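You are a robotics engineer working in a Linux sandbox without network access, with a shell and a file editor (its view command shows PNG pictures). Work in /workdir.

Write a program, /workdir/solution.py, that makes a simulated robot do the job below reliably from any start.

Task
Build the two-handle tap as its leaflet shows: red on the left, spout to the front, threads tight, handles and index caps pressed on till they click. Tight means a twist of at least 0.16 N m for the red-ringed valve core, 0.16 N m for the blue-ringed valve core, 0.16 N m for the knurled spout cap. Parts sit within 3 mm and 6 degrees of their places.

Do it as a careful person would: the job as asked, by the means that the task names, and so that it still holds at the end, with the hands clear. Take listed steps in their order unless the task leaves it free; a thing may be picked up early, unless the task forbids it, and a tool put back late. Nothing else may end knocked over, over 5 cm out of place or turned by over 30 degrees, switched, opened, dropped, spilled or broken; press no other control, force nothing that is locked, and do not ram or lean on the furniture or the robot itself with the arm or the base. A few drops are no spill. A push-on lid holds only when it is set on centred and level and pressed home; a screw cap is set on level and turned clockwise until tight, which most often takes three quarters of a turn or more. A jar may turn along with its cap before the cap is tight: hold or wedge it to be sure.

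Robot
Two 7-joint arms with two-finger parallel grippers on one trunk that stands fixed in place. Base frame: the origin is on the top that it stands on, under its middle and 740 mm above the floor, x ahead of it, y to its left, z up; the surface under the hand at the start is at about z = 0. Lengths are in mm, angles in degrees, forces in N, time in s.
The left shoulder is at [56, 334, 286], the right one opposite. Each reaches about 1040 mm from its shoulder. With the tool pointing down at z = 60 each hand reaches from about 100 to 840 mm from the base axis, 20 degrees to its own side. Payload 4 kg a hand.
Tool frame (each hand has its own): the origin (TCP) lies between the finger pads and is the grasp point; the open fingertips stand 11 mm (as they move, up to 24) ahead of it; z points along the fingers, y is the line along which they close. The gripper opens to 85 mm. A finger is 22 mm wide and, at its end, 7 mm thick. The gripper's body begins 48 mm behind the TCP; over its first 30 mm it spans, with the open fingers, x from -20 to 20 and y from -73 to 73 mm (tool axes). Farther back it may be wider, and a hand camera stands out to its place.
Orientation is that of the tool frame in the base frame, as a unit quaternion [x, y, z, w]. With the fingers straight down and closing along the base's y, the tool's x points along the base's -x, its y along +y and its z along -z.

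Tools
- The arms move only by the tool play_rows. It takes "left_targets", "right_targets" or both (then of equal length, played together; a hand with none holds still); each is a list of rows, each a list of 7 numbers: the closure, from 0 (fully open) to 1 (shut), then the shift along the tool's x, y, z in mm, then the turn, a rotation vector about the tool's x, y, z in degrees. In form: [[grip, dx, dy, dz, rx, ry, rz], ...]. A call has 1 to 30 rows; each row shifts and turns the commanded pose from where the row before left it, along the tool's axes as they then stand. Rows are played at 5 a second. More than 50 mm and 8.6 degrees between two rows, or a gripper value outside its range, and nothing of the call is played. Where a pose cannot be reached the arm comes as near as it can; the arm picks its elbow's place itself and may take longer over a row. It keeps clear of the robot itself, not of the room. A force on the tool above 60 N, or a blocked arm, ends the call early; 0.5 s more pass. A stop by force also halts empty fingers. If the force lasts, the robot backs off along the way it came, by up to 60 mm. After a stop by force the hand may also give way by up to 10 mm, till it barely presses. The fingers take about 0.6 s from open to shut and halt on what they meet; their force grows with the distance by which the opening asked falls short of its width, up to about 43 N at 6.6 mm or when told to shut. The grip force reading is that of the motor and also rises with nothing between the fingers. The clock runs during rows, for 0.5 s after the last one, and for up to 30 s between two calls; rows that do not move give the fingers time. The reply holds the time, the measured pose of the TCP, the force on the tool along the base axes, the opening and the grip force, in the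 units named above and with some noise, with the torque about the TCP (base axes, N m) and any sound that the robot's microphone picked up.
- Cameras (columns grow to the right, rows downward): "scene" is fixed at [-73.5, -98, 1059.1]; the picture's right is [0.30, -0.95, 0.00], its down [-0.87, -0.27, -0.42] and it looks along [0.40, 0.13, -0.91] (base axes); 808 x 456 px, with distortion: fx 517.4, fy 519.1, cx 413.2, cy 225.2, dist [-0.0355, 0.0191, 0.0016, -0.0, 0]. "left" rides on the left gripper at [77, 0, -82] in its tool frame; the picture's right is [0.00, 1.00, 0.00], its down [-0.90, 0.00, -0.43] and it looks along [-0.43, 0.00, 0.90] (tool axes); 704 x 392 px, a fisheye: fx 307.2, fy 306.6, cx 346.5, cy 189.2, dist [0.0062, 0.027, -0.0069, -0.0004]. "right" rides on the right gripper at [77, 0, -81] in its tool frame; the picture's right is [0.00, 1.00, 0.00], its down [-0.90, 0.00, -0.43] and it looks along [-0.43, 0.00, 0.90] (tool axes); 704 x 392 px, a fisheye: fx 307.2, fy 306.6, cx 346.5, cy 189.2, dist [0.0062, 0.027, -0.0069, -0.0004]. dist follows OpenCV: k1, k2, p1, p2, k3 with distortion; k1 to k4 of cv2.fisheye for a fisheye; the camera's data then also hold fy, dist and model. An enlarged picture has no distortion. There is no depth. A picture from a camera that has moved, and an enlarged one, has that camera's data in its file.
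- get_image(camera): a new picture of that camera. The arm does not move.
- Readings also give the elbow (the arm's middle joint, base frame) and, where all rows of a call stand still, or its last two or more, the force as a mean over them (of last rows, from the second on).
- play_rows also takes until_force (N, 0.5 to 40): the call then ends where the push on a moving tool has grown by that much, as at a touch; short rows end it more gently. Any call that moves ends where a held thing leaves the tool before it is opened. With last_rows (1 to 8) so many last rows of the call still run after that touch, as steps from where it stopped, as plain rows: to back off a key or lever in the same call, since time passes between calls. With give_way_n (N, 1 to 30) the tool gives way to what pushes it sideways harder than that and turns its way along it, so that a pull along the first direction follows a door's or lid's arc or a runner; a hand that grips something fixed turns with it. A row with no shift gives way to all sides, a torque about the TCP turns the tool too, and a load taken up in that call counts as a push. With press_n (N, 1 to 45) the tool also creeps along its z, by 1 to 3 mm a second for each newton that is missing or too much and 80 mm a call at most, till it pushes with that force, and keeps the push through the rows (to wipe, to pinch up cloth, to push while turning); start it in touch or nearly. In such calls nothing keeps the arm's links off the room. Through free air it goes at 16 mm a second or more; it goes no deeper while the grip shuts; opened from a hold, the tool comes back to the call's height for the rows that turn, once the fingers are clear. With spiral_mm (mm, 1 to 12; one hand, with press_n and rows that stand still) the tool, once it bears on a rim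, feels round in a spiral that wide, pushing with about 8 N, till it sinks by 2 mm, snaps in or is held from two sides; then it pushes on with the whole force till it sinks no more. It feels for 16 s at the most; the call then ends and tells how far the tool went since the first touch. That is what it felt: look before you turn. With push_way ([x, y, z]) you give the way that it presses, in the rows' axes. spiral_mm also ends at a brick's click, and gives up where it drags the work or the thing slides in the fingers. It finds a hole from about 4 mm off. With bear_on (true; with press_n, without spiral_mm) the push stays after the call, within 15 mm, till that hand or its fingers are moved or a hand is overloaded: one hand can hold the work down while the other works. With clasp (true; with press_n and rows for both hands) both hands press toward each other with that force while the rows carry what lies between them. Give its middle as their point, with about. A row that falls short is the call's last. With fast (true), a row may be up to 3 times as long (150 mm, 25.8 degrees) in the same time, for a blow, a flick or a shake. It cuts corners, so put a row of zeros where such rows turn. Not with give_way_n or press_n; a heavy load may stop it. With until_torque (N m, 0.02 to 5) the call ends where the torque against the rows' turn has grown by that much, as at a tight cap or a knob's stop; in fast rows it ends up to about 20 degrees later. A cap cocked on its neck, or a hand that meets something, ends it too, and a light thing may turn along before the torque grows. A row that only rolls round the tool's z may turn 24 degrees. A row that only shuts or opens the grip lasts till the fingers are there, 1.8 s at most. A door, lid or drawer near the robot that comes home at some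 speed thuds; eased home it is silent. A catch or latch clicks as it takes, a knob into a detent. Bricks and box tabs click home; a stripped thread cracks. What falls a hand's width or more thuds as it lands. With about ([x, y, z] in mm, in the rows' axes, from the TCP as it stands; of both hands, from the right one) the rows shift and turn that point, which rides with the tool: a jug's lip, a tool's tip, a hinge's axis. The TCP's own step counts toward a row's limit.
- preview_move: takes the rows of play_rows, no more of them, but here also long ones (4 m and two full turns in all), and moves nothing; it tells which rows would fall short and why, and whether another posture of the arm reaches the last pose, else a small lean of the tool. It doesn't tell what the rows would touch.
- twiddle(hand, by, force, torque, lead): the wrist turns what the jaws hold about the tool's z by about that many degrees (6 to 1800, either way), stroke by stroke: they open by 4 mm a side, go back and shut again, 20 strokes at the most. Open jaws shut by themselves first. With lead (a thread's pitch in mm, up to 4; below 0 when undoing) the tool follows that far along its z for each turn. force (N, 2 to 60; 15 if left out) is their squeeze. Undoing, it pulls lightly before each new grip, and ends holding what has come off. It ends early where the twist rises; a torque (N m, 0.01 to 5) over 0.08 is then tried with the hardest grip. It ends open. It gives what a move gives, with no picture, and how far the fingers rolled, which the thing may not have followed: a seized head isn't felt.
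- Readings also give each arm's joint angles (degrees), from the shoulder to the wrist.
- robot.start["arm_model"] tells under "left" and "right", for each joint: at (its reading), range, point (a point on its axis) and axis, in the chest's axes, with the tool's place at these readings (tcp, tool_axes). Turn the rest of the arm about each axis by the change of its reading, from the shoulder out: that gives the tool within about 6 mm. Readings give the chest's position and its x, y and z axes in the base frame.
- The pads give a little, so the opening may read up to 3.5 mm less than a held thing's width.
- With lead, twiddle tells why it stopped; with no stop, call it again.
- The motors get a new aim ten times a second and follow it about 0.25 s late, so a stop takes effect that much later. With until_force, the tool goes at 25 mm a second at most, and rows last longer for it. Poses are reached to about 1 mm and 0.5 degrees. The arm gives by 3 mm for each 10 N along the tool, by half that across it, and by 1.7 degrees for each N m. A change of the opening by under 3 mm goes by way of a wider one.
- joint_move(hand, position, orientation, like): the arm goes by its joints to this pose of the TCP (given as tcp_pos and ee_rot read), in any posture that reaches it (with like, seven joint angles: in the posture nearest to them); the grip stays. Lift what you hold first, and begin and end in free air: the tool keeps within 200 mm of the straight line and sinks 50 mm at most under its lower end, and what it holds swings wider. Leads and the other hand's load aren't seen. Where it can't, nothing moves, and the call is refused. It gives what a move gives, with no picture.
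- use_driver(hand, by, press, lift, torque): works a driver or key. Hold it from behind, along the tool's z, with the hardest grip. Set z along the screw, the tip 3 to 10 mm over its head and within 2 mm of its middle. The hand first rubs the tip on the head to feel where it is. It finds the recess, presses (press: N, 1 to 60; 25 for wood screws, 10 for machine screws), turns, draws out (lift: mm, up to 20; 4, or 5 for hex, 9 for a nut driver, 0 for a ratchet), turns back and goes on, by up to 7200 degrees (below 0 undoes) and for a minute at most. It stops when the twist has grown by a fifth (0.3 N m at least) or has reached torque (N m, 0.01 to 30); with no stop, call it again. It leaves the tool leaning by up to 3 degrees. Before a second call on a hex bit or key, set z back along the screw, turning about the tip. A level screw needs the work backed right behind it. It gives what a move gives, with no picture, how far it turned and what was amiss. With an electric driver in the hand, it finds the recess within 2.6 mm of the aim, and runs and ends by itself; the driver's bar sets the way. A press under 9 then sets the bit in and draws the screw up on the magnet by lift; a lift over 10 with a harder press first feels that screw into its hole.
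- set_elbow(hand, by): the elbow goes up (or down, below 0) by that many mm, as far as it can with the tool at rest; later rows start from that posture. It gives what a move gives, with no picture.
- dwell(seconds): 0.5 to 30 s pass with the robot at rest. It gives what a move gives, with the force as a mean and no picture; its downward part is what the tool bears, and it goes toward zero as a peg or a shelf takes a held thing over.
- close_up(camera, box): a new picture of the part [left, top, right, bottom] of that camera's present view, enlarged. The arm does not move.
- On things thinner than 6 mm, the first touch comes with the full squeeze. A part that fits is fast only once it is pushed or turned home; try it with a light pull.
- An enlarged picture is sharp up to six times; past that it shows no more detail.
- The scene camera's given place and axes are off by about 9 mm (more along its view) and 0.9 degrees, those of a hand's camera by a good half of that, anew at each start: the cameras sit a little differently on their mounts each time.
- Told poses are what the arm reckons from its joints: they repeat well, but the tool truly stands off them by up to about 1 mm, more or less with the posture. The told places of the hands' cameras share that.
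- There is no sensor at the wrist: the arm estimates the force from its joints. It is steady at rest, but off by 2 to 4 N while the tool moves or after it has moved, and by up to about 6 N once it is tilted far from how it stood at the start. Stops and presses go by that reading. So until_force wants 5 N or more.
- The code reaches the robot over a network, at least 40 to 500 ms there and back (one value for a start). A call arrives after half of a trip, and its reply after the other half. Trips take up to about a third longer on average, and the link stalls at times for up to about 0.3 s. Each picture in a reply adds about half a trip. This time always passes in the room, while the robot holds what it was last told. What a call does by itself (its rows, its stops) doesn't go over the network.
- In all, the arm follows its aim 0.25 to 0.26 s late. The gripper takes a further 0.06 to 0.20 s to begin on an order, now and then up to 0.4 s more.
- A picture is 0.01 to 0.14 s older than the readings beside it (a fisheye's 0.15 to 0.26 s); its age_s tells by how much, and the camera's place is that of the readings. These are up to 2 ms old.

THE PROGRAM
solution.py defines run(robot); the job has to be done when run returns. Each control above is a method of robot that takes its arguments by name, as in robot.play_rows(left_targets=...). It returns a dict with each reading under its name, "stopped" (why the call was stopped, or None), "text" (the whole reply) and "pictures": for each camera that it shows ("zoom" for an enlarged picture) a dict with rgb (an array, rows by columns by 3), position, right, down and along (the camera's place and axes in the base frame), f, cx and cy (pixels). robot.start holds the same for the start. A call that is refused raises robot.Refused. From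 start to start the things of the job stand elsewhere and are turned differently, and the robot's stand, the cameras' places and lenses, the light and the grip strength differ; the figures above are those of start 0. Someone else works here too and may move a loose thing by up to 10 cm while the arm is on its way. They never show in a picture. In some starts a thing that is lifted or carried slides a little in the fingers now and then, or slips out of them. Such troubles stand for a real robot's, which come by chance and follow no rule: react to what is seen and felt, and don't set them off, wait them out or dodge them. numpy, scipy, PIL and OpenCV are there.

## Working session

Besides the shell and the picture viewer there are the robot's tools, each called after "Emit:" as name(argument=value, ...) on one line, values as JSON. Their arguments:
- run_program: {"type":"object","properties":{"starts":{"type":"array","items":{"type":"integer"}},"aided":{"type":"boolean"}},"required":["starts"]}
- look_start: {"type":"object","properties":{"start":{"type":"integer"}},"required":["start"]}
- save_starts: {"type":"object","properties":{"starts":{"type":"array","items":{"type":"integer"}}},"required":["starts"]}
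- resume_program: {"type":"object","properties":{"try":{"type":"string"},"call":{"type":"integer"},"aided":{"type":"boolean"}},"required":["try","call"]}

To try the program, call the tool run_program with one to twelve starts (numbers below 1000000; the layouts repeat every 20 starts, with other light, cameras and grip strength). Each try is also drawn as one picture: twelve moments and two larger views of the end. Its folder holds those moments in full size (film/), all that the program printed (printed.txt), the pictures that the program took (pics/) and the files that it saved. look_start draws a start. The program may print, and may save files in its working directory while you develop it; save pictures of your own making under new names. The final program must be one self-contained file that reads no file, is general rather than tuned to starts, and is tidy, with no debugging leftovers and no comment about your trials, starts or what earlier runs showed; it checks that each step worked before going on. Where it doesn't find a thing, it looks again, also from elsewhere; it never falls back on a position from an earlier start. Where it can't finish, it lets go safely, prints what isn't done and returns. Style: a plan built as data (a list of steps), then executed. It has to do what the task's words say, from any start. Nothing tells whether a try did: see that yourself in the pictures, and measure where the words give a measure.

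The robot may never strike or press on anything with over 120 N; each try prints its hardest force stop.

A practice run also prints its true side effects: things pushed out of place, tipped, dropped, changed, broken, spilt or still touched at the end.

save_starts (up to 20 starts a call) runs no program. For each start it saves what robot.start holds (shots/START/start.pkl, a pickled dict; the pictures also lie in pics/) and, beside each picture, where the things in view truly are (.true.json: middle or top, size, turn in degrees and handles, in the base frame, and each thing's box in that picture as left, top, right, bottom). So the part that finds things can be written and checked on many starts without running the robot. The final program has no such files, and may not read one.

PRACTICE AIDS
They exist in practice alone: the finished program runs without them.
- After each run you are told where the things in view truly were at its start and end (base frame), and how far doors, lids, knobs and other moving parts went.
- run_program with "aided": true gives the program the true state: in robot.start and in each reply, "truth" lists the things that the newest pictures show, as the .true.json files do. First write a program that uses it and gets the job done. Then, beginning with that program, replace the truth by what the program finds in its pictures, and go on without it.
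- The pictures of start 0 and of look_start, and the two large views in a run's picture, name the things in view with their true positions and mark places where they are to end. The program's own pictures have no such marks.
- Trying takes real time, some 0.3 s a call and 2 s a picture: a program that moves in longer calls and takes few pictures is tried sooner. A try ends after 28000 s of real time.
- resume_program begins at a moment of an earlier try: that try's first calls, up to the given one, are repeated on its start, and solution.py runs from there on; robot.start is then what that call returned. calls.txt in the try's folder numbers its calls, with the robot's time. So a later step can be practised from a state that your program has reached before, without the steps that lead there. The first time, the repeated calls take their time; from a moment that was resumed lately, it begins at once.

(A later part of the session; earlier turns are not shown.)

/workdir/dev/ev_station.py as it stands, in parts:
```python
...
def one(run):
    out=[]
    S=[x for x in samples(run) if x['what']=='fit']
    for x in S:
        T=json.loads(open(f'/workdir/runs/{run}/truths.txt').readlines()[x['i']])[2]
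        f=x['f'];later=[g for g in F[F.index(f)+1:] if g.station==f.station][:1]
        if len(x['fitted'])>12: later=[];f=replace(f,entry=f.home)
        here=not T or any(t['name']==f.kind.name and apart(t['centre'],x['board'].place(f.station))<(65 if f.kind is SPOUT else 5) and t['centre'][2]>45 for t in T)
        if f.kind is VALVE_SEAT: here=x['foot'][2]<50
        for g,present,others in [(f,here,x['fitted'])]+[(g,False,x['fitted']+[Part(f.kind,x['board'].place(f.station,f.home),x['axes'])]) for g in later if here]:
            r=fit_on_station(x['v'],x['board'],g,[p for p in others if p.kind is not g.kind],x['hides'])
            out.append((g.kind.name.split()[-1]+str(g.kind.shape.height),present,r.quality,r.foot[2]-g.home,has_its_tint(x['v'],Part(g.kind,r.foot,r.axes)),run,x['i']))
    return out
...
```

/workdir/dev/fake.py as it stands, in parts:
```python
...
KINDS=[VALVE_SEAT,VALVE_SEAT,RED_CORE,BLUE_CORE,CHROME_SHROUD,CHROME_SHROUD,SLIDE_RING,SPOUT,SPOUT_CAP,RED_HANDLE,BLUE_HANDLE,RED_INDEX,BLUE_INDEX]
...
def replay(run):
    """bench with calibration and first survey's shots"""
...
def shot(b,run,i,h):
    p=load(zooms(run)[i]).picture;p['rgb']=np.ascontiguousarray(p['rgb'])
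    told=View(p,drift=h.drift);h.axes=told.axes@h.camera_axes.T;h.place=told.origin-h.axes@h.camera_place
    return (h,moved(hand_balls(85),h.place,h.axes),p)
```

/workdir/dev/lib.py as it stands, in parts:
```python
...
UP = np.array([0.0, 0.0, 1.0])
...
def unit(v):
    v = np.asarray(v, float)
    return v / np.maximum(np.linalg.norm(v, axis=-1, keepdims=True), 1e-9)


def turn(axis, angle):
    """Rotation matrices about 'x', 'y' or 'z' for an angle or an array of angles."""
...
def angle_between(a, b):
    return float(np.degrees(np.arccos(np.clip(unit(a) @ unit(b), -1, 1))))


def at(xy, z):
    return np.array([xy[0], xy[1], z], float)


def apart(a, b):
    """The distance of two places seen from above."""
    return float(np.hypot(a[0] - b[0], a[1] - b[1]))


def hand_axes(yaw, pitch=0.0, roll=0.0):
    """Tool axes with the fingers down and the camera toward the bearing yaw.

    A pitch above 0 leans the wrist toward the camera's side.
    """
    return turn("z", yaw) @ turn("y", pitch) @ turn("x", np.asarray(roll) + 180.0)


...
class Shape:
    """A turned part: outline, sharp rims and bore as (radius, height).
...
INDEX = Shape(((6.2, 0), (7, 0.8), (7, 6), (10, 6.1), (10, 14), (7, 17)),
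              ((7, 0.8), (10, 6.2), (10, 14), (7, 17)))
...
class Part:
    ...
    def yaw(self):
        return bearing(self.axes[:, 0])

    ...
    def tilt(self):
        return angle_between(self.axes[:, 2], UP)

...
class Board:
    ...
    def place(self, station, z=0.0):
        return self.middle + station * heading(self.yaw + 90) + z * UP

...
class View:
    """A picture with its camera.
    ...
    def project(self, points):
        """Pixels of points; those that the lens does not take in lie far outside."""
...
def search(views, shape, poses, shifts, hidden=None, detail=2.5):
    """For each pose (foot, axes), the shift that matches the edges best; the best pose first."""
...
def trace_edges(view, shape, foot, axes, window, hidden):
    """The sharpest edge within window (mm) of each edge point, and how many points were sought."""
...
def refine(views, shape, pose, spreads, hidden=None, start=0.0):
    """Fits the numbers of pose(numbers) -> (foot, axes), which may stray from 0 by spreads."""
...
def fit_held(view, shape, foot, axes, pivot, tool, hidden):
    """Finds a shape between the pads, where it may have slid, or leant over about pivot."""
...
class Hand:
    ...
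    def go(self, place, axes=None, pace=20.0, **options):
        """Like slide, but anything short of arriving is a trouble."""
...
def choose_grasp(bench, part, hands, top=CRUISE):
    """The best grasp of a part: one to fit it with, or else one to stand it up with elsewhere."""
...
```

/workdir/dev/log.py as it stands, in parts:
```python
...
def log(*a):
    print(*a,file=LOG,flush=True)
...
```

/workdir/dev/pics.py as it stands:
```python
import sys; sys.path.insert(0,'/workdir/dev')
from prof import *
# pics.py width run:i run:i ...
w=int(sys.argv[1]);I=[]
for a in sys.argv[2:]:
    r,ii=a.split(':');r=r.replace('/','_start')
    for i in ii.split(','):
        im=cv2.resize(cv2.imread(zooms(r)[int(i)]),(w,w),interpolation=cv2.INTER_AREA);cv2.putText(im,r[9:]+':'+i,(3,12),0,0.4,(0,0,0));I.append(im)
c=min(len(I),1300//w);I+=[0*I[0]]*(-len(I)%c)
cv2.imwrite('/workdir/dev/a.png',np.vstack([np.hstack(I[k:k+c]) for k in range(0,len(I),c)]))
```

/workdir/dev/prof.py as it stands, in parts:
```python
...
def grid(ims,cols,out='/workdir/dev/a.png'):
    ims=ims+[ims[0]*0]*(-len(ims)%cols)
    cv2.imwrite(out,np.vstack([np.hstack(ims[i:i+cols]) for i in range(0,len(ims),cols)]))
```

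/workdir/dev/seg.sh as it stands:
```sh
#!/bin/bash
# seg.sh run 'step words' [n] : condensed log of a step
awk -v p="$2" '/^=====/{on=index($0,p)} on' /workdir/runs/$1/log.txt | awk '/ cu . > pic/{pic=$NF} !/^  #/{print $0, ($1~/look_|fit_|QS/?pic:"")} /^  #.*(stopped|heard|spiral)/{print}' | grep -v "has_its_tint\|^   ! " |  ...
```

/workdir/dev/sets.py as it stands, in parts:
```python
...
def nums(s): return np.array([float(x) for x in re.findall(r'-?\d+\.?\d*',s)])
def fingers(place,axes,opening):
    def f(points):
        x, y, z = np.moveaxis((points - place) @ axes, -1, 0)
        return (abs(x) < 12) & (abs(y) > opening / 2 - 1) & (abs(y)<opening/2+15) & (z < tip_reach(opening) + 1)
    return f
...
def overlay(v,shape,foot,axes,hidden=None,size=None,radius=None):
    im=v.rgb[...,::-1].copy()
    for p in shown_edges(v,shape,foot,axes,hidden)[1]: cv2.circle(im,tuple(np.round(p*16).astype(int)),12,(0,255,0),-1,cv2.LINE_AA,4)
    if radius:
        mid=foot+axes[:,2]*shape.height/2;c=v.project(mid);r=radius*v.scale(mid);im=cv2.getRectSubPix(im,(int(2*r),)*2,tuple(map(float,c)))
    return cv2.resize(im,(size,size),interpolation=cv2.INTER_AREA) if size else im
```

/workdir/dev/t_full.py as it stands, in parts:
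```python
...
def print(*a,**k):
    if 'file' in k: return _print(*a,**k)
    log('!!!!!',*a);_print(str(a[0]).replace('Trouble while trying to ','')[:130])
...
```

View /workdir/dev/a.png

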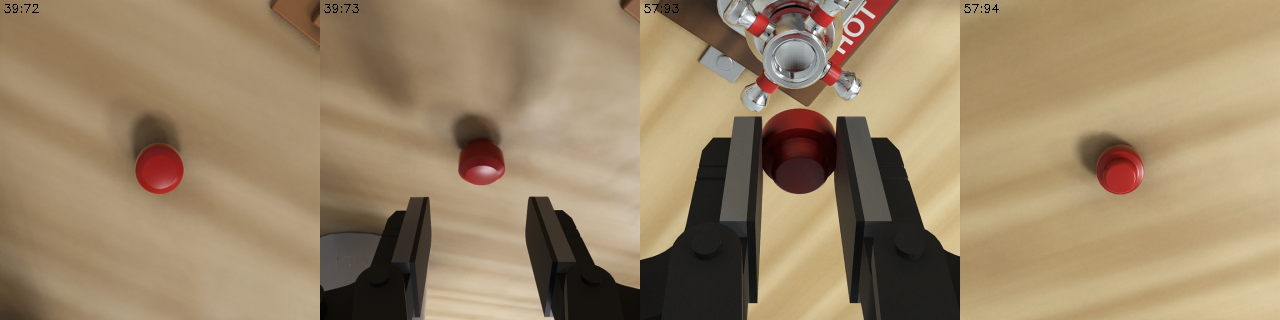

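```bash
cd /workdir && dev/seg.sh 020_start49 "red handle" 200 | grep -v "fit_on_st\|choose_gr" | head -40; echo; dev/seg.sh 020_start54 "blue handle" 200 | grep -v "fit_on_st\|choose_gr" | head -30
```

```text
===== press on the red handle 
look_closely red handle [429.1,214.3,0] yaw1 tilt0 s0.98 q0.72 pic78
look_closely red handle [429.0,213.6,0] yaw1 tilt0 s0.98 q0.71 pic79
HELD red handle [ 0.3 -0.2 14.5] tilt -0 exp [ 0.2 -0.  14.9] 
#295 jm l > t997 p[354.7,-26.1,190.4] F[0.3,1.9,2.3] T-0.02 o0.0 q[50,27,-1,94,1,59,-6] heard: thud stopped: the held thing left the to
!!!!!  the left hand did not arrive: stopped (left hand): the held thing left the tool; the commanded pose is now the measured one 
MOVED red handle -> [271.0, 7.0, 12.0] yaw -173.0 tilt 180 
take_stock blue index cap [349.7,-463.6,0] yaw-8 tilt0 s0.99; red index cap [265.1,216.6,0] yaw10 tilt0 s0.94; blue handle [344.9,-386.
look_closely red handle [271.4,6.5,0] yaw7 tilt0 s0.61 q0.46 pic91
QS [0.36, 0.38] pic92
!!!!!  the red handle is not where it was 
take_stock blue index cap [349.3,-463.1,0] yaw-7 tilt0 s0.99; red index cap [264.8,217.0,0] yaw11 tilt0 s0.94; blue handle [344.4,-386.
fit_fallen [270.8,7.0,24.0] yaw-173 tilt180.0 q0.73 pic106
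look_closely red handle [270.8,7.0,24.0] yaw-173 tilt180 s0.73 q0.72 pic107
look_closely red handle [270.3,7.6,24.0] yaw-174 tilt180 s0.73 q0.76 pic108
HELD red handle [-12.5   0.7  30. ] tilt -1 exp [-11.3  -0.   29. ] 
fit_held d[-3.2,0.1,4.0] lean2.7 q0.68 pic109
SLID red handle [-13.3   0.1  30.8] tilt 3 exp [-14.    0.1  32.6] 
SLID red handle [-13.5   0.4  29.5] tilt 7 exp [-14.    0.1  32.6] 
MOVED red handle -> [197.0, 125.0, 12.0] yaw -123.0 tilt 0 
set_down red handle [194.6,141.5,0] yaw-155 tilt0 s1.00 
look_closely red handle [197.2,124.5,0] yaw-33 tilt0 s1.00 q0.83 pic110
look_closely red handle [197.4,124.6,0] yaw-33 tilt0 s1.00 q0.79 pic111
#375 rows r 6x[1.0,0,0,-18.8] > t1182 p[197.0,124.6,139.8] F[0.8,0,0.9] T0.06 o0.0 stopped in row 6: the held thing left the tool; the 
!!!!!  the red handle is not rightly between the fingers 
MOVED red handle -> [215.0, 122.0, 12.0] yaw -104.0 tilt 0 
take_stock blue index cap [350.2,-463.6,0] yaw-7 tilt0 s0.99; red index cap [265.0,216.7,0] yaw-12 tilt0 s0.97; red handle [214.5,123.5
look_closely red handle [214.6,122.7,0] yaw-14 tilt0 s0.88 q0.69 pic123
look_closely red handle [214.2,122.4,0] yaw-14 tilt0 s0.88 q0.66 pic124
HELD red handle [ 0.4  0.6 14.7] tilt 0 exp [ 0.1 -0.  14.6] 
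fit_held d[-0.3,0.3,0.4] lean0.1 q0.90 pic125
lower foot z90.7 
#410 rows l 8x[1.0,0,0,0] press_n=25 > t1253 p[354.9,-27.6,112.7] F[-2.0,5.6,23.0] T0.1 o31.1 heard: snap
SLID red handle [ 0.3  0.2 10.7] tilt -0 exp [-0.2  0.3 15. ] 

===== press on the blue handle 
look_closely blue handle [340.4,-222.6,0] yaw-29 tilt0 s0.72 q0.81 pic59
look_closely blue handle [340.2,-222.4,0] yaw-29 tilt0 s0.72 q0.77 pic60
HELD blue handle [ 0.1  0.3 14.8] tilt -0 exp [-0.3 -0.  14.7] 
#248 jm r > t818 p[357.3,-33.3,186.7] F[-0.9,1.9,1.1] T-0.16 o0.0 q[45,23,0,102,0,56,-2] heard: thud stopped: the held thing left the t
!!!!!  the right hand did not arrive: stopped (right hand): the held thing left the tool; the commanded pose is now the measured one 
MOVED blue handle -> [169.0, -109.0, 12.0] yaw -43.0 tilt 180 
take_stock blue index cap [309.2,-288.3,0] yaw6 tilt0 s1.08; red index cap [159.0,344.0,0] yaw-11 tilt0 s1.01; blue handle [167.7,-108.
look_closely blue handle [169.2,-110.6,0] yaw-43 tilt0 s0.56 q0.50 pic72
QS [0.4, 0.4] pic73
!!!!!  the blue handle is not where it was 
take_stock blue index cap [309.1,-288.3,0] yaw5 tilt0 s1.07; red index cap [156.2,348.6,0] yaw-8 tilt0 s1.01 
fit_fallen [169.4,-108.8,24.0] yaw-133 tilt180.0 q0.75 pic87
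look_closely blue handle [169.5,-108.9,24.0] yaw-133 tilt180 s0.75 q0.79 pic88
look_closely blue handle [170.1,-108.4,24.0] yaw-133 tilt180 s0.75 q0.78 pic89
HELD blue handle [12.9  0.2  5.5] tilt 0 exp [13.5  0.   4.9] 
fit_held d[0.2,0.1,-0.5] lean1.0 q0.74 pic90
#315 rows l 30x[1.0,0,0,3.9] until_force=7 > t961 p[190.9,-126.2,25.1] F[0.1,0.4,2.0] T0.12 o46.2 stopped in row 30: TOUCH
MOVED blue handle -> [208.0, -141.0, 12.0] yaw -85.0 tilt 180 
set_down blue handle [195.0,-129.8,27.5] yaw-166 tilt137 s1.00 
QS [0.34] pic91
!!!!!  the blue handle is not where it was 
take_stock blue index cap [309.5,-288.9,0] yaw-5 tilt0 s1.08; red index cap [158.3,343.7,0] yaw12 tilt0 s1.02 
fit_fallen [208.6,-141.5,24.0] yaw-175 tilt180.0 q0.73 pic105
look_closely blue handle [208.2,-141.6,24.0] yaw-175 tilt180 s0.73 q0.75 pic106
look_closely blue handle [208.5,-141.7,24.0] yaw-175 tilt180 s0.73 q0.76 pic107
HELD blue handle [-12.5   0.   29.6] tilt 0 exp [-12.1  -0.   28.8] 
fit_held d[-1.2,0,1.5] lean0.5 q0.84 pic108
MOVED blue handle -> [397.0, -217.0, 12.0] yaw 126.0 tilt 0 
set_down blue handle [394.7,-229.7,0] yaw-176 tilt0 s1.00 
```

```bash
cd /workdir && dev/seg.sh 020_start53 " core" 200 250 | grep -v "choose_gr\|look_clo\|take_st" | head -50; echo; dev/seg.sh 020_start55 "blue core" 200 170| grep -v "fit_on_st\|choose_gr\|take_st\|look_clo" | head -30
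```

```text
===== screw in the red core 
HELD red core [ 0.3 -0.4 14.2] tilt -0 exp [-0.5 -0.  14.2] 
fit_held d[0.5,0.1,0.5] lean0.2 q0.85 pic44
SLID red core [ 0.9 -0.3 18.6] tilt -0 exp [-0.2  0.1 14.7] 
#135 rows r 5x[1.0,0,0,2.9] until_force=8 > t315 p[354.8,-28.2,104.2] F[-0.2,1.2,-0.2] T-0.04 o30.0 stopped in row 5: TOUCH
#136 rows r 3x[1.0,0,0,0] press_n=10 spiral_mm=4 > t332 p[354.6,-28.3,103.9] F[-1.6,2.2,5.1] T-0.13 o30.0 the right tool went since the first touch: [-0.2, -0.1, -0.3]
#137 rows r 3x[1.0,0,0,2.2] until_force=8 > t333 p[354.6,-28.3,103.9] F[0.3,1.4,-0.9] T-0.1 o30.0 stopped in row 3: TOUCH
!!!!!  the red core does not go onto its place 
fit_held d[0.2,0.1,3.9] lean0.2 q0.83 pic45
MOVED red core -> [214.0, 79.0, 23.0] yaw -21.0 tilt 0 
set_down red core [214.6,79.2,0] yaw12 tilt0 s1.00 
HELD red core [ 0.8  0.  14. ] tilt -0 exp [ 0.1 -0.  14.4] 
fit_held d[0.2,0.1,0.2] lean0.3 q0.86 pic48
lower foot z62.3 
#162 twiddle r by=1500 force=25 torque=0.28 lead=1.5 > t467 p[355.1,-27.6,95.4] F[0.6,0.7,-0.6] T0.09 o45.1 fingers rolled: 143.0 strokes: 3 stopped: the twist at the wrist rose to the torque asked for
#163 twiddle r by=1500 force=25 torque=0.28 lead=1.5 > t479 p[354.9,-27.0,95.4] F[-0.3,0.5,-0.1] T-0.06 o45.1 fingers rolled: 1.0 strokes: 2 stopped: the twist at the wrist rose to the torque asked for
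fit_on_station red core [355.3,-28.1,58.0] yaw-0 tilt0.0 q0.72 dz-0.0 pic49
===== screw in the blue core 
#176 rows r 6x[1.0,0,0,-17.3] > t499 p[397.8,-269.4,141.5] F[0.4,0.5,-0.8] T-0.09 o0.0 heard: thud
!!!!!  the blue core is not rightly between the fingers 
MOVED blue core -> [453.0, -238.0, 14.0] yaw -129.0 tilt 118 
fit_on_station blue core [355.2,-171.9,61.3] yaw-2 tilt0.0 q0.34 dz3.3 pic52
fit_on_station blue core [355.2,-171.1,57.1] yaw-0 tilt0.0 q0.35 dz-0.9 pic53
fit_on_station blue core [355.4,-172.0,54.0] yaw-0 tilt0.0 q0.22 dz-4.0 pic54
fit_fallen [435.5,-248.5,24.5] yaw-151 tilt118.0 q0.61 pic65
HELD blue core [ 4.4  0.5 11.7] tilt 0 exp [ 4.4  0.2 11.8] 
fit_held d[-0.7,0,1.3] lean1.1 q0.80 pic68
MOVED blue core -> [220.0, 101.0, 18.0] yaw 57.0 tilt 66 
set_down blue core [215.4,80.2,9.6] yaw83 tilt68 s1.00 
HELD blue core [4.  0.2 7. ] tilt -2 exp [3.4 0.1 7. ] 
fit_held d[0,0,0.8] lean1.6 q0.97 pic71
SLID blue core [3.6 0.  9.4] tilt -1 exp [3.  0.1 7.3] 
MOVED blue core -> [175.0, 143.0, 23.0] yaw 91.0 tilt 0 
set_down blue core [174.8,140.6,0] yaw102 tilt0 s1.00 
HELD blue core [ 0.3  0.1 14.4] tilt -0 exp [-0.5 -0.  14.3] 
fit_held d[0.1,0.2,0.4] lean0.3 q0.86 pic74
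#247 rows r 5x[1.0,0,0,2.8] until_force=8 > t680 p[355.3,-172.0,99.8] F[0,1.3,1.2] T0.11 o30.0 stopped in row 5: TOUCH
lower foot z62.3 
#249 twiddle r by=1500 force=25 torque=0.28 lead=1.5 > t773 p[355.4,-171.4,96.3] F[0,2.0,-0.3] T0.09 o45.1 fingers rolled: 119.0 strokes: 3 stopped: the twist at the wrist rose to the torque asked for
#250 twiddle r by=1500 force=25 torque=0.28 lead=1.5 > t786 p[355.8,-170.8,96.2] F[-0.1,1.0,-0.6] T0.15 o45.1 fingers rolled: 1.0 strokes: 2 stopped: the twist at the wrist rose to the torque asked for
fit_on_station blue core [355.1,-172.1,58.3] yaw4 tilt0.0 q0.77 dz0.3 pic75

===== screw in the blue core 
#124 rows r 6x[1.0,0,0,-17.2] > t389 p[504.7,-317.9,140.7] F[0.6,0.5,-1.7] T-0.2 o19.7 heard: thud
!!!!!  the blue core is not rightly between the fingers 
fit_held d[0,0,0] lean0.0 q0.00 pic35
#126 jm r > t391 p[504.7,-317.9,140.3] F[-0.6,-0.1,0.4] T-0.12 o0.0 q[2,29,0,101,0,50,2] stopped: the held thing left the tool; the commanded pose is now the measured one
!!!!!  the right hand did not arrive: stopped (right hand): the held thing left the tool; the commanded pose is now the measured one 
MOVED blue core -> [479.0, -284.0, 14.0] yaw 58.0 tilt 118 
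fit_fallen [490.4,-301.2,24.5] yaw-56 tilt118.0 q0.55 pic49
HELD blue core [ 4.2  0.6 12.2] tilt -0 exp [ 3.9  0.2 11.6] 
fit_held d[-0.5,0,1.2] lean2.0 q0.75 pic52
MOVED blue core -> [201.0, 197.0, 18.0] yaw 31.0 tilt 66 
set_down blue core [214.2,180.5,9.6] yaw143 tilt68 s1.00 
HELD blue core [ 5.4 -0.3  7.7] tilt -2 exp [4.4 0.2 8. ] 
fit_held d[0.7,0.1,0.9] lean1.9 q0.74 pic55
SLID blue core [ 3.4 -0.   8.6] tilt -1 exp [4.8 0.3 8.2] 
MOVED blue core -> [216.0, 180.0, 23.0] yaw 60.0 tilt 0 
set_down blue core [216.2,179.3,0] yaw-179 tilt0 s1.00 
HELD blue core [ 0.1 -0.2 14.3] tilt -0 exp [ 0.4 -0.  14.1] 
fit_held d[-0.1,0.1,-0.2] lean0.7 q0.76 pic58
#197 rows r 5x[1.0,0,0,2.8] until_force=8 > t563 p[355.1,-72.7,99.9] F[0,0.6,0.4] T0.14 o30.5 stopped in row 5: TOUCH
lower foot z63.2 
#199 twiddle r by=1500 force=25 torque=0.28 lead=1.5 > t654 p[354.9,-72.1,95.6] F[0.2,0.5,-0.8] T0.11 o45.1 fingers rolled: 71.0 strokes: 3 stopped: the twist at the wris
#200 twiddle r by=1500 force=25 torque=0.28 lead=1.5 > t666 p[354.9,-71.7,95.7] F[0.1,-0.7,-0.8] T-0.12 o45.1 fingers rolled: 2.0 strokes: 2 stopped: the twist at the wri
```

```bash
cd /workdir && dev/seg.sh 020_start43 "blue index" 200 | grep -v "choose_gr\|look_c" | head -22; echo; dev/seg.sh 020_start58 "blue index" 200 | grep -v "choose_gr\|look_c" | head -14; grep -B6 -A3 spiral runs/020_start45/log.txt | cut -c1-180; grep -h REFUSED runs/020*/log.txt | sed "s/.*position': \(\[[^]]*\]\).*like': \(\[[^]]*\]\).*REFUSED/\1 \2/" | sed 's/\.[0-9]*//g'
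```

```text
===== press in the blue index cap 
HELD blue index cap [-4.7  0.7 23.7] tilt 0 exp [-4.6  0.  23.6] 
fit_held d[-1.9,0.3,1.9] lean2.0 q0.73 pic75
!!!!!  the blue index cap has shifted between the fingers 
fit_held d[-0.1,0,0.1] lean0.2 q0.74 pic76
MOVED blue index cap -> [155.0, 151.0, 8.0] yaw -176.0 tilt 0 
set_down blue index cap [155.0,148.9,0] yaw94 tilt0 s1.00 
HELD blue index cap [ 0.1  0.3 23.7] tilt -0 exp [ 0.1 -0.  24.1] 
fit_held d[-1.5,0.3,1.4] lean2.0 q0.72 pic79
#350 rows r 5x[1.0,-0.1,0,2.6] until_force=8 > t1054 p[254.3,-122.6,140.6] F[0.8,-1.3,0.2] T0.27 o20.0 heard: snap
lower foot z106.5 
#352 rows r 1x[1.0,0,0,-7.5] > t1057 p[254.5,-122.1,140.4] F[0.5,-2.8,5.0] T0.25 o20.0 heard: pop
#353 rows r 1x[0.6,0,0,0] > t1059 p[254.6,-122.2,140.3] F[0.8,1.1,-1.7] T0.29 o30.4 heard: snap
fit_on_station blue index cap [254.8,-121.9,107.4] yaw-0 tilt0.0 q0.74 dz-0.6 pic80

===== press in the blue index cap 
HELD blue index cap [-4.4 -0.4 24.2] tilt -0 exp [-4.8 -0.  23.6] 
fit_held d[-1.5,0.1,1.7] lean1.1 q0.78 pic91
!!!!!  the blue index cap has shifted between the fingers 
fit_held d[0,0,0.1] lean0.0 q0.78 pic92
MOVED blue index cap -> [235.0, 141.0, 8.0] yaw 32.0 tilt 0 
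set_down blue index cap [234.9,139.2,0] yaw122 tilt0 s1.00 
HELD blue index cap [ 1.   0.3 22.6] tilt -0 exp [ 0.2 -0.  23. ] 
fit_held d[-1.5,0.1,1.8] lean2.0 q0.86 pic95
#383 rows l 5x[1.0,-0.1,0,2.7] until_force=8 > t1171 p[255.5,-171.3,143.5] F[0.3,0.3,1.4] T-0.05 o20.0 stopped in row 5: TOUCH
lower foot z110.2 
#384 rows l 8x[1.0,0,0,0] press_n=25 > t1173 p[255.4,-171.1,138.3] F[-3.2,11.1,22.7] T-0.08 o20.0 heard: snap
fit_on_station blue index cap [255.4,-172.0,107.7] yaw0 tilt0.0 q0.46 dz-0.3 pic96
   HELD chrome shroud [ 0.6 -0.1 14.4] tilt -0 exp [ 0.3 -0.  14.2]
  #135 jm l > t490 p[304.0,122.1,190.3] F[-1.8,0,-1.7] T-0.13 o39.1 q[39,11,-2,118,1,51,34]
  #136 cu l > pic36
   fit_held d[-1.2,0.2,0.5] lean0.8 q0.83 cpu0.2
  #137 rows l 9x[1.0,0,0,4.9] until_force=9 > t493 p[305.0,121.3,145.6] F[0.7,0.1,-0.5] T0.12 o39.1
  #138 rows l 23x[1.0,0,0,3.0] until_force=8 > t498 p[304.8,121.9,84.9] F[-1.0,1.2,2.1] T0.04 o39.1 stopped in row 22: TOUCH
  #139 rows l 3x[1.0,0,0,0] press_n=10 spiral_mm=4 > t508 p[304.7,123.4,78.7] F[1.5,0.9,-0.9] T-0.04 o39.1 the left tool went since the first touch: [-0.3, 1.4, -5.6] stopped in ro
  #140 rows l 1x[1.0,0,0,1.0] until_force=8 > t509 p[304.7,123.4,78.7] F[0.8,0.8,1.7] T-0.04 o39.1
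   lower foot z42.0 cpu0.0
  #141 rows l 1x[0.4,0,0,0] > t510 p[304.5,123.5,77.6] F[-0.1,-0.3,-0.6] T0.03 o49.8
[184, 138, 139] [48, 64, -0, 65, -45, 102, 143] it found no way there; nothing moved
[196, 131, 140] [47, 38, 1e-15, 139, 53, -57, -2] it found no way there; nothing moved
[174, 140, 139] [76, 33, -1e-15, 93, 9e-15, 53, -10] it found no way there; nothing moved
[396, -222, 139] [44, 53, 2e-15, 87, 30, 93, -158] it found no way there; nothing moved
```

```bash
cd /workdir && grep -h -B3 -A3 "heard: pop" runs/020*/log.txt runs/019*/log.txt | cut -c1-150; python - <<'E'
import re,glob,numpy as np
np.set_printoptions(precision=1,suppress=True,linewidth=200)
R={'handle':[],'index':[]}
for f in glob.glob('/workdir/runs/0[12][90]*/log.txt'):
    L=open(f).readlines()
    for i,l in enumerate(L):
        if l.startswith('====='): st='index' if 'index' in l else 'handle'
        if re.search('press_n=(25|35)',l):
            g=lambda l:[float(x) for x in re.search(r'p\[(.*?)\] F\[(.*?)\]',l).expand(r'\1,\2').split(',')]
            nx=[x for x in L[i+1:i+5] if x.startswith('  #')];pv=[x for x in L[i-4:i] if x.startswith('  #')][-1]
            a,b,c=g(l),g(nx[0]),g(nx[1])
            R[st].append([a[5],b[5],a[2]-g(pv)[2],b[2]-a[2],c[2]-b[2],np.hypot(a[3],a[4]),'snap' in l,'snap' in pv,'=35' in l])
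for k,v in R.items(): print(k,len(v),'Fpress Frelax dzpress dzrelax dzopen lat snap presnap 35\n',np.percentile(v,[0,10,50,90,100],axis=0))
E
```

```text
  #350 rows r 5x[1.0,-0.1,0,2.6] until_force=8 > t1054 p[254.3,-122.6,140.6] F[0.8,-1.3,0.2] T0.27 o20.0 heard: snap
   lower foot z106.5 cpu0.0
  #351 rows r 8x[1.0,0,0,0] press_n=25 > t1056 p[254.4,-122.5,140.4] F[-2.5,-6.5,23.1] T0.25 o20.0
  #352 rows r 1x[1.0,0,0,-7.5] > t1057 p[254.5,-122.1,140.4] F[0.5,-2.8,5.0] T0.25 o20.0 heard: pop
  #353 rows r 1x[0.6,0,0,0] > t1059 p[254.6,-122.2,140.3] F[0.8,1.1,-1.7] T0.29 o30.4 heard: snap
  #354 rows r 3x[0.6,0.6,0,-16.4] > t1060 p[254.5,-122.2,187.7] F[0.7,0.6,-2.2] T0.16 o30.4
  #355 rows r 1x[0,0,0,0] > t1062 p[254.6,-122.0,187.8] F[0.4,0.5,-2.1] T0.08 o84.8
--
   lower foot z110.6 cpu0.0
  #290 rows l 8x[1.0,0,0,0] press_n=25 > t918 p[305.5,122.1,137.1] F[-7.8,3.8,26.8] T-0.02 o20.1 heard: snap
   SLID red index cap [-0.8  0.1 20.1] tilt -0 exp [-1.4  0.1 25.1]
  #291 rows l 1x[1.0,0,0,-7.5] > t919 p[305.6,121.8,138.1] F[-3.5,0.2,8.2] T-0.19 o20.1 heard: pop
  #292 rows l 1x[0.6,0,0,0] > t921 p[305.5,122.0,138.3] F[0.4,-0.2,-0.8] T-0.2 o30.8
  #293 rows l 3x[0.6,0.3,-0.1,-17.2] > t922 p[305.6,122.6,187.2] F[-1.5,0.2,-0.1] T-0.17 o30.8
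  #294 rows l 1x[0.6,-0.2,0.8,-2.6] > t923 p[305.8,121.5,189.4] F[-1.0,1.1,-0.5] T-0.25 o30.4
--
   lower foot z110.4 cpu0.0
  #325 rows l 8x[1.0,0,0,0] press_n=25 > t980 p[305.6,-22.0,137.5] F[-7.2,7.4,24.9] T0.03 o20.1 heard: snap
   SLID blue index cap [-0.9 -0.1 20.5] tilt -0 exp [-1.6  0.1 24.8]
  #326 rows l 1x[1.0,0,0,-7.5] > t980 p[306.1,-22.1,137.6] F[-3.3,3.5,10.2] T-0.04 o20.1 heard: pop
  #327 rows l 1x[0.6,0,0,0] > t982 p[306.0,-22.0,137.7] F[-1.0,0.7,0.1] T-0.06 o30.0 heard: snap
  #328 rows l 3x[0.6,0.2,0,-17.7] > t983 p[305.8,-22.4,187.6] F[-0.6,2.4,0.2] T-0.15 o29.6
  #329 rows l 1x[0.6,0.4,-0.3,-3.2] > t984 p[306.8,-22.2,190.4] F[-1.8,1.2,-0.3] T-0.13 o29.6
--
   lower foot z110.0 cpu0.0
  #531 rows r 8x[1.0,0,0,0] press_n=25 > t1477 p[355.6,-172.1,137.6] F[-10.4,-1.9,24.2] T0.12 o19.9 heard: snap
   SLID blue index cap [-1.2  0.1 20.6] tilt -0 exp [-1.9  0.1 24.9]
  #532 rows r 1x[1.0,0,0,-7.5] > t1478 p[356.2,-172.1,138.7] F[-4.8,-3.2,10.4] T0.01 o19.9 heard: pop
  #533 rows r 1x[0.6,0,0,0] > t1479 p[356.3,-172.1,138.8] F[-1.6,0.5,2.3] T0.05 o29.7
  #534 rows r 3x[0.6,0.6,0,-17.1] > t1481 p[356.0,-172.8,187.1] F[0.3,-1.0,0.9] T-0.08 o29.7
  #535 rows r 1x[0.6,0.1,-0.7,-2.8] > t1482 p[356.5,-171.6,189.8] F[-0.5,-2.7,1.0] T0.0 o29.7
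--
  #490 rows r 5x[1.0,-0.1,0,2.4] until_force=8 > t1409 p[355.4,-172.0,143.3] F[-0.5,0.9,-0.8] T0.1 o19.9 stopped in row 5: TOUCH
   lower foot z109.5 cpu0.0
  #491 rows r 8x[1.0,0,0,0] press_n=25 > t1411 p[355.4,-171.7,140.0] F[-9.7,-2.2,26.6] T0.12 o19.9 heard: snap
  #492 rows r 1x[1.0,0,0,-7.5] > t1412 p[355.8,-171.9,140.0] F[-4.2,2.2,7.2] T0.14 o19.9 heard: pop
  #493 rows r 1x[0.6,0,0,0] > t1414 p[355.8,-171.8,140.0] F[0,1.7,-0.9] T0.13 o30.4 heard: snap
  #494 rows r 3x[0.6,0.5,0,-16.6] > t1415 p[356.1,-172.6,186.9] F[-0.1,1.4,-0.8] T-0.01 o30.4
  #495 rows r 1x[0.6,-0.3,-0.6,-3.0] > t1416 p[356.8,-171.5,189.5] F[0,0.9,-1.0] T0.01 o30.4
--
  #351 rows r 5x[1.0,0,0,2.6] until_force=8 > t1148 p[305.5,-121.6,144.3] F[0.5,-0.4,0.8] T-0.09 o19.9 stopped in row 5: TOUCH
   lower foot z110.4 cpu0.0
  #352 rows r 8x[1.0,0,0,0] press_n=25 > t1150 p[305.4,-121.9,139.1] F[-4.8,-5.1,23.2] T-0.1 o19.9 heard: snap
  #353 rows r 1x[1.0,0,0,-7.5] > t1151 p[305.7,-121.6,139.1] F[-1.4,-2.5,6.5] T-0.13 o19.9 heard: pop
  #354 rows r 1x[0.6,0,0,0] > t1154 p[305.6,-121.7,139.1] F[0.4,-0.1,-1.0] T-0.11 o30.4 heard: snap
  #355 rows r 3x[0.6,0.3,0,-17.0] > t1155 p[306.5,-120.7,188.7] F[1.0,0.9,-0.9] T-0.05 o30.4
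  #356 rows r 1x[0,0,0,0] > t1156 p[306.6,-120.6,188.3] F[0.6,0.6,-1.1] T-0.01 o85.2
--
   lower foot z110.9 cpu0.0
  #355 rows l 8x[1.0,0,0,0] press_n=25 > t1629 p[355.1,-28.2,137.8] F[-6.2,7.9,24.1] T0.1 o20.0 heard: snap
   SLID red index cap [-0.9 -0.1 20.8] tilt -0 exp [-1.3  0.2 25.1]
  #356 rows l 1x[1.0,0,0,-7.5] > t1630 p[355.5,-28.6,138.6] F[-2.2,3.9,9.8] T0.02 o20.0 heard: pop
  #357 rows l 1x[0.6,0,0,0] > t1633 p[355.4,-28.5,138.8] F[-0.4,1.7,1.2] T0.09 o30.4
  #358 rows l 3x[0.6,0.6,0,-17.1] > t1634 p[355.0,-28.4,185.9] F[1.1,-0.3,2.6] T-0.13 o30.4
  #359 rows l 1x[0.6,0.6,-0.2,-4.0] > t1635 p[355.9,-29.0,189.6] F[1.0,-0.2,1.6] T-0.06 o30.4
handle 32 Fpress Frelax dzpress dzrelax dzopen lat snap presnap 35
 [[20.3  3.7 -7.4 -0.2 -0.1  4.1  0.   0.   0. ]
 [22.5  5.8 -4.9 -0.1 -0.1  5.6  0.   0.   0. ]
 [24.4  7.8 -1.1  0.  -0.   7.6  1.   0.   0. ]
 [25.3 11.  -0.1  0.1  0.   9.5  1.   1.   0. ]
 [26.3 12.3  0.   0.1  0.  11.4  1.   1.   0. ]]
index 30 Fpress Frelax dzpress dzrelax dzopen lat snap presnap 35
 [[22.7  4.7 -7.1  0.  -0.2  6.4  0.   0.   0. ]
 [23.1  6.  -5.9  0.  -0.1  7.2  1.   0.   0. ]
 [24.4  9.  -4.8  0.  -0.1  9.2  1.   0.   0. ]
 [26.1 11.4 -3.2  0.2  0.1 10.7  1.   0.   0. ]
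 [26.8 12.4 -0.1  1.1  0.2 12.2  1.   1.   0. ]]
```

```bash
cd /workdir
python - <<'E'
import re,glob,numpy as np
from collections import defaultdict
np.set_printoptions(precision=2,suppress=True,linewidth=200)
R=defaultdict(list)
num=lambda s:np.array([float(x) for x in re.findall(r'-?\d+\.?\d*',s)])
for f in glob.glob('/workdir/runs/0[12][90]*/log.txt'):
    k=None
    for l in open(f):
        m=re.match(r'   HELD (.*?) (\[.*?\]) tilt (\S+) exp (\[.*\])',l)
        if m: k=m[1].split()[-2:];k=' '.join(k);t=num(m[2])-num(m[4])
        if 'SLID' in l or '!!!' in l: k=None
        m=re.match(r'   choose_grasp.*pitch(\S+)',l)
        if m: p=float(m[1])
        m=re.match(r'   fit_held d(\[.*\]) lean(\S+) q(\S+)',l)
        if m and k and p==0: R[k].append([*num(m[1]),float(m[2]),*t]);k=None
for k,v in R.items(): v=np.array(v);print(k,len(v),'med d,lean',np.median(v[:,:4],0),'sd',v[:,:4].std(0),'truth-exp mean',v[:,4:].mean(0),'sd',v[:,4:].std(0))
E
cat dev/sets.py dev/ev_held.py
```

```text
valve seat 36 med d,lean [ 0.   0.1 -0.1  0.1] sd [0.28 0.12 0.2  0.14] truth-exp mean [ 0.08  0.03 -0.09] sd [0.4  0.33 0.33]
valve core 36 med d,lean [-0.1   0.2   0.35  0.3 ] sd [0.36 0.15 0.4  0.34] truth-exp mean [ 0.12 -0.    0.01] sd [0.59 0.36 0.26]
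chrome shroud 31 med d,lean [0.  0.2 0.  0.2] sd [0.44 0.14 0.28 0.24] truth-exp mean [ 0.16  0.05 -0.02] sd [0.51 0.45 0.34]
slide ring 16 med d,lean [-0.1  0.2  0.1  0.4] sd [0.27 0.13 0.3  0.29] truth-exp mean [ 0.09 -0.01 -0.19] sd [0.47 0.53 0.33]
swivel spout 14 med d,lean [-0.6   0.1   0.5   0.95] sd [0.22 0.12 0.18 0.18] truth-exp mean [ -0.32  50.97 -15.54] sd [ 0.49 30.67  0.4 ]
spout cap 16 med d,lean [-0.35  0.2   0.5   0.3 ] sd [0.36 0.11 0.17 0.24] truth-exp mean [ 0.02 -0.22 -0.21] sd [0.65 0.44 0.35]
cross handle 31 med d,lean [-0.3  0.2  0.2  0.2] sd [0.36 0.15 0.21 0.18] truth-exp mean [-0.05 -0.02 -0.08] sd [0.46 0.4  0.33]
index cap 38 med d,lean [-1.5   0.1   1.65  1.45] sd [1.21 0.13 1.58 0.47] truth-exp mean [-0.15 -0.01 -0.12] sd [0.58 0.41 0.34]
"""collect (kind, view, foot, axes, hidden, what) from t_first/t_second logs"""
import sys,re; sys.path.insert(0,'/workdir/dev')
from fake import *
def nums(s): return np.array([float(x) for x in re.findall(r'-?\d+\.?\d*',s)])
def fingers(place,axes,opening):
    def f(points):
        x, y, z = np.moveaxis((points - place) @ axes, -1, 0)
        return (abs(x) < 12) & (abs(y) > opening / 2 - 1) & (abs(y)<opening/2+15) & (z < tip_reach(opening) + 1)
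    return f
def collect(run):
    b,_,s=replay(run);out=[]
    for l in open(f'/workdir/runs/{run}/log.txt'):
        if l.startswith('====='): kind=[k for k in KINDS if k.name in l][0]
        m=re.search(r' o(\d+\.\d)',l)
        if m: op=float(m[1])
        m=re.match(r'  #\d+ cu (\w) > pic(\d+)',l)
        if m: h=b.hands[m[1]=='r'];i=int(m[2]);last=l
        def view():
            p=shot(b,run,i,h)[2];return View(p,h.mount,h.drift)
        m=re.search(r'quality [\d.]+ at (\[.*\]) yaw (.*)',l)
        if m: yaw=float(m[2]);out.append((kind,view(),nums(m[1]),turn('z',yaw),None,'table',None))
        m=re.match(r'grasp .* yaw (-?\d+) tilt (\d+)',l)
        if m: gy=float(m[1]);tilt=float(m[2])
        m=re.match(r'in hand: expected (\[.*?\])',l)
        if m and not tilt:
            v=view();out.append((kind,v,h.place+h.axes@nums(m[1]),h.axes@hand_axes(gy).T@turn('z',yaw),fingers(h.place,h.axes,op),'hand',h.axes.copy()))
    return out
def overlay(v,shape,foot,axes,hidden=None,size=None,radius=None):
    im=v.rgb[...,::-1].copy()
    for p in shown_edges(v,shape,foot,axes,hidden)[1]: cv2.circle(im,tuple(np.round(p*16).astype(int)),12,(0,255,0),-1,cv2.LINE_AA,4)
    if radius:
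        mid=foot+axes[:,2]*shape.height/2;c=v.project(mid);r=radius*v.scale(mid);im=cv2.getRectSubPix(im,(int(2*r),)*2,tuple(map(float,c)))
    return cv2.resize(im,(size,size),interpolation=cv2.INTER_AREA) if size else im
import sys,time; sys.path.insert(0,'/workdir/dev')
from sets import *
from multiprocessing import Pool
def one(run):
    out=[]
    for kind,v,foot,axes,hid,what,tool in collect(run):
        if what!='hand': continue
        piv=foot+axes[:,2]*kind.grips[0].height
        row=[]
        t=time.process_time()
        for d in ((0,0,0),(0,0,-5),(0,0,4),(4,0,-3)):
            dd=tool@np.array(d,float)
            f=fit_held(v,kind.shape,foot+dd,axes,piv+dd,tool,hid)
            lean=Rotation.from_matrix(f.axes@axes.T).as_rotvec(degrees=True)@tool[:,1]
            row.append([*(f.foot-foot)@tool,lean,f.quality])
        out.append((kind.name.split()[-1]+str(kind.shape.height),np.array(row),(time.process_time()-t)/4))
    return out
if __name__=='__main__':
    R=sum(Pool(7).map(one,['013_start0']+[f'014_start{k}' for k in (21,22,23,25,26,27)]),[])
    for n in sorted({r[0] for r in R}):
        A=np.array([r[1] for r in R if r[0]==n])
        print(n,len(A),'t%.2f'%np.mean([r[2] for r in R if r[0]==n]))
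        for k in range(4): print('   mean',A[:,k].mean(0),'maxabs',np.abs(A[:,k,:4]).max(0),'minq %.2f'%A[:,k,4].min())
```

```bash
cd /workdir && cat > dev/hs.py <<'E'
"""held and close samples (upright or flipped) from t_full logs; lazily loaded"""
import sys,re,time; sys.path.insert(0,'/workdir/dev')
from sets import *
def hs(run,want=lambda k:True):
    b,_,s=replay(run);out=[];T=[json.loads(l)[2] for l in open(f'/workdir/runs/{run}/truths.txt')];held=None
    for l in open(f'/workdir/runs/{run}/log.txt'):
        m=re.search(r' o(\d+\.\d)',l)
        if m: op=float(m[1])
        m=re.match(r'  #\d+ cu (\w) > pic(\d+)',l)
        if m: h=b.hands[m[1]=='r'];i=int(m[2])
        m=re.match(r'   choose_grasp.*yaw(\S+) pitch(\S+)',l)
        if m: gy,gp=float(m[1]),float(m[2])
        m=re.match(r'   look_closely (.*) (\[.*\]) yaw(-?\d+) tilt(\d+)',l)
        if m:
            kind=[k for k in KINDS if k.name==m[1]][0];yaw=float(m[3]);tilt=int(m[4]);foot=nums(m[2])
            t=min([t for t in T[i] if t['name']==kind.name],key=lambda t:apart(t['centre'],foot),default=dict(tilt=0));flip=t['tilt']>160
            if tilt in (0,180) and want(kind):
                v=View(shot(b,run,i,h)[2],h.mount,h.drift)
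                out.append(dict(what='close',kind=kind,v=v,i=i,run=run,flip=flip,foot=at(foot,0) if tilt else foot,axes=turn('z',yaw),hides=fingers(h.place.copy(),h.axes.copy(),op)))
        m=re.match(r'   HELD (.*?) (\[.*?\]) tilt (\S+) exp (\[.*\])',l)
        if m: held=nums(m[4]) if tilt==0 else None
        if 'SLID' in l or '!!!' in l: held=None
        if l.startswith('   fit_held') and held is not None and want(kind):
            v=View(shot(b,run,i,h)[2],h.mount,h.drift);axes=h.axes@hand_axes(gy,gp).T@turn('z',yaw)
            foot=h.place+h.axes@held-axes[:,2]*kind.shape.height/2
            out.append(dict(what='held',kind=kind,v=v,i=i,run=run,flip=flip,foot=foot,axes=axes,tool=h.axes.copy(),pitch=gp,hides=fingers(h.place.copy(),h.axes.copy(),op)));held=None
    return out
E
cat > /tmp/d.py <<'E'
import sys; sys.path.insert(0,'/workdir/dev')
from hs import *
S=[x for r in ('020_start43','020_start58','020_start47') for x in hs(r,lambda k:k.shape is INDEX) if x['what']=='held']
grid([overlay(x['v'],INDEX,x['foot'],x['axes'],x['hides'],320,15) for x in S[:8]],4)
print([(x['i'],x['pitch']) for x in S])
E
python /tmp/d.py
```

```text
[(71, -0.0), (75, -0.0), (79, -0.0), (84, 35.0), (87, -0.0), (91, -0.0), (95, -0.0), (65, -0.0), (69, -0.0)]
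```

View /workdir/dev/a.png

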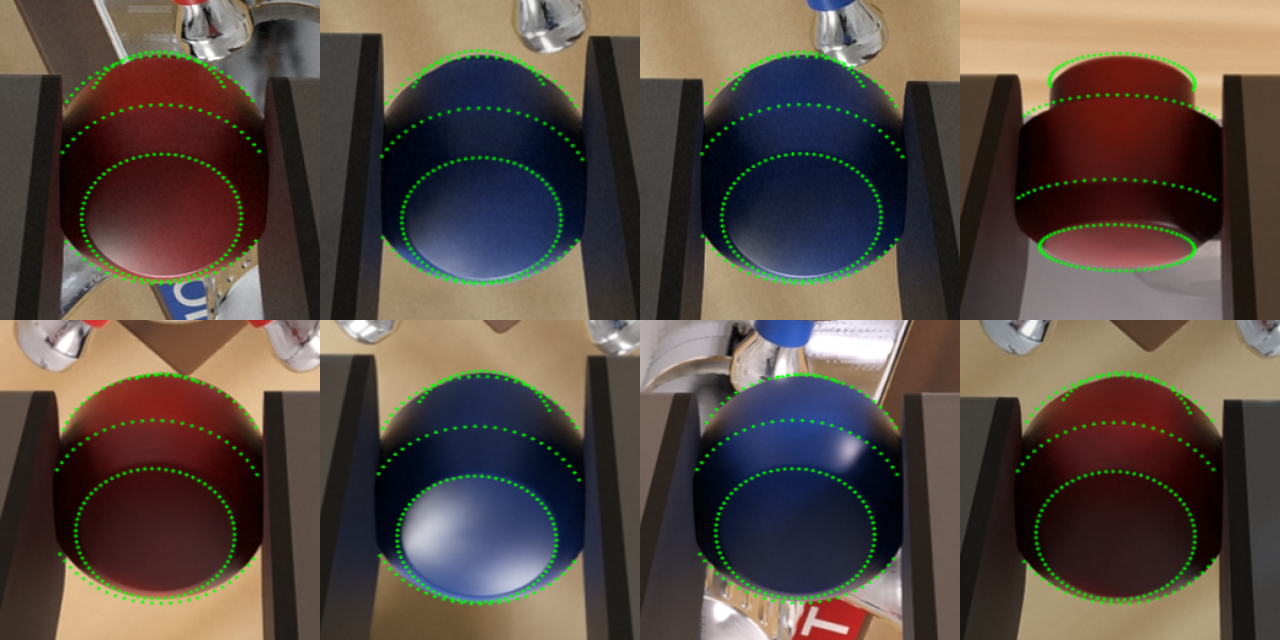

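```bash
cd /workdir && cat > /tmp/d.py <<'E'
import sys; sys.path.insert(0,'/workdir/dev')
from hs import *
S=[x for r in ('020_start43','020_start58','020_start47','020_start39','019_start31','020_start55','020_start53','019_start32','020_start57','020_start41') for x in hs(r,lambda k:k.shape is INDEX) if x['what']=='held']
for x in S:
    if x['flip']: x['foot']=x['foot']+17*x['axes'][:,2];x['axes']=x['axes']@turn('y',180)
S=[x for x in S if not x['flip']]+[x for x in S if x['flip']][:1]
def shp(p):
    rs,zs,zb,r,zsh,rt,zt=p
    return Shape(((rs-.8,0),(rs,zs),(rs,zb-.2),(r,zb-.1),(r,zsh),(rt,zt)),((rs,zs),(r,zb),(r,zsh),(rt,zt)))
p=np.array([6.8,.8,6.6,10,14,7,17])
for it in range(3):
    sh=shp(p);TR=[]
    for x in S:
        v=x['v'];s=unit(x['foot']-v.origin);a=np.cross(s,x['tool'][:,1])
        f=refine([v],sh,lambda n:(x['foot']+n[0]*a+n[1]*x['tool'][:,1],x['axes']),(1,1),x['hides'])
        P,px,nm,_=trace_edges(v,sh,f.foot,f.axes,0.5,x['hides']);r=np.hypot(P[:,0],P[:,1])
        k=np.array([np.argmin(np.abs(np.array(sh.rims)-(rr,z)).sum(1)) for rr,z in zip(r,P[:,2])]);ok=np.abs(np.array(sh.rims)[k]-np.c_[r,P[:,2]]).sum(1)<.01
        TR.append((v,f,a,x['tool'][:,1],P[ok]/r[ok,None]*[1,1,0],k[ok],px[ok],nm[ok]))
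    def res(q):
        rim=np.array(shp(q[:7]).rims);o=[(q[:7]-[7,.8,6.3,10,14,7,17])*[1,3,1,1,1,1,30]]
        for j,(v,f,a,y,d,k,px,nm) in enumerate(TR):
            P=d*rim[k,:1]+UP*rim[k,1:]
            o.append(((v.project(f.foot+q[7+2*j]*a+q[8+2*j]*y+P@f.axes.T)-px)*nm).sum(1))
        return np.concatenate(o)
    p=least_squares(res,np.r_[p,np.zeros(2*len(TR))],loss='cauchy',f_scale=.6,max_nfev=20).x[:7];print(len(S),p,np.mean([t[1].quality for t in TR]))
for sh in (INDEX,shp(p.round(1))):
  R=[]
  for x in S:
    if x['pitch'] or x['flip']: continue
    f=fit_held(x['v'],sh,x['foot'],x['axes'],x['foot']+12*x['axes'][:,2],x['tool'],x['hides']);R.append([*(f.foot-x['foot'])@x['tool'],angle_between(f.axes[:,2],x['axes'][:,2]),f.quality])
  print(np.percentile(R,[0,50,100],axis=0))
E
python /tmp/d.py
```

```text
29 [ 6.93  1.42  6.65  9.87 14.2   6.94 16.82] 0.6377651784704121
29 [ 6.86  2.52  7.65  9.76 15.29  6.89 17.82] 0.7668149197474441
29 [ 6.9   2.2   7.31  9.77 14.98  6.91 17.5 ] 0.7739390544148541
[[-2.27 -0.11  1.28  0.64  0.67]
 [-1.61  0.1   1.68  1.7   0.78]
 [-1.11  0.5   2.03  2.26  0.87]]
[[-0.32 -0.15 -0.03  0.02  0.68]
 [ 0.35  0.19  0.35  0.48  0.81]
 [ 0.77  0.42  0.97  0.75  0.88]]
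```

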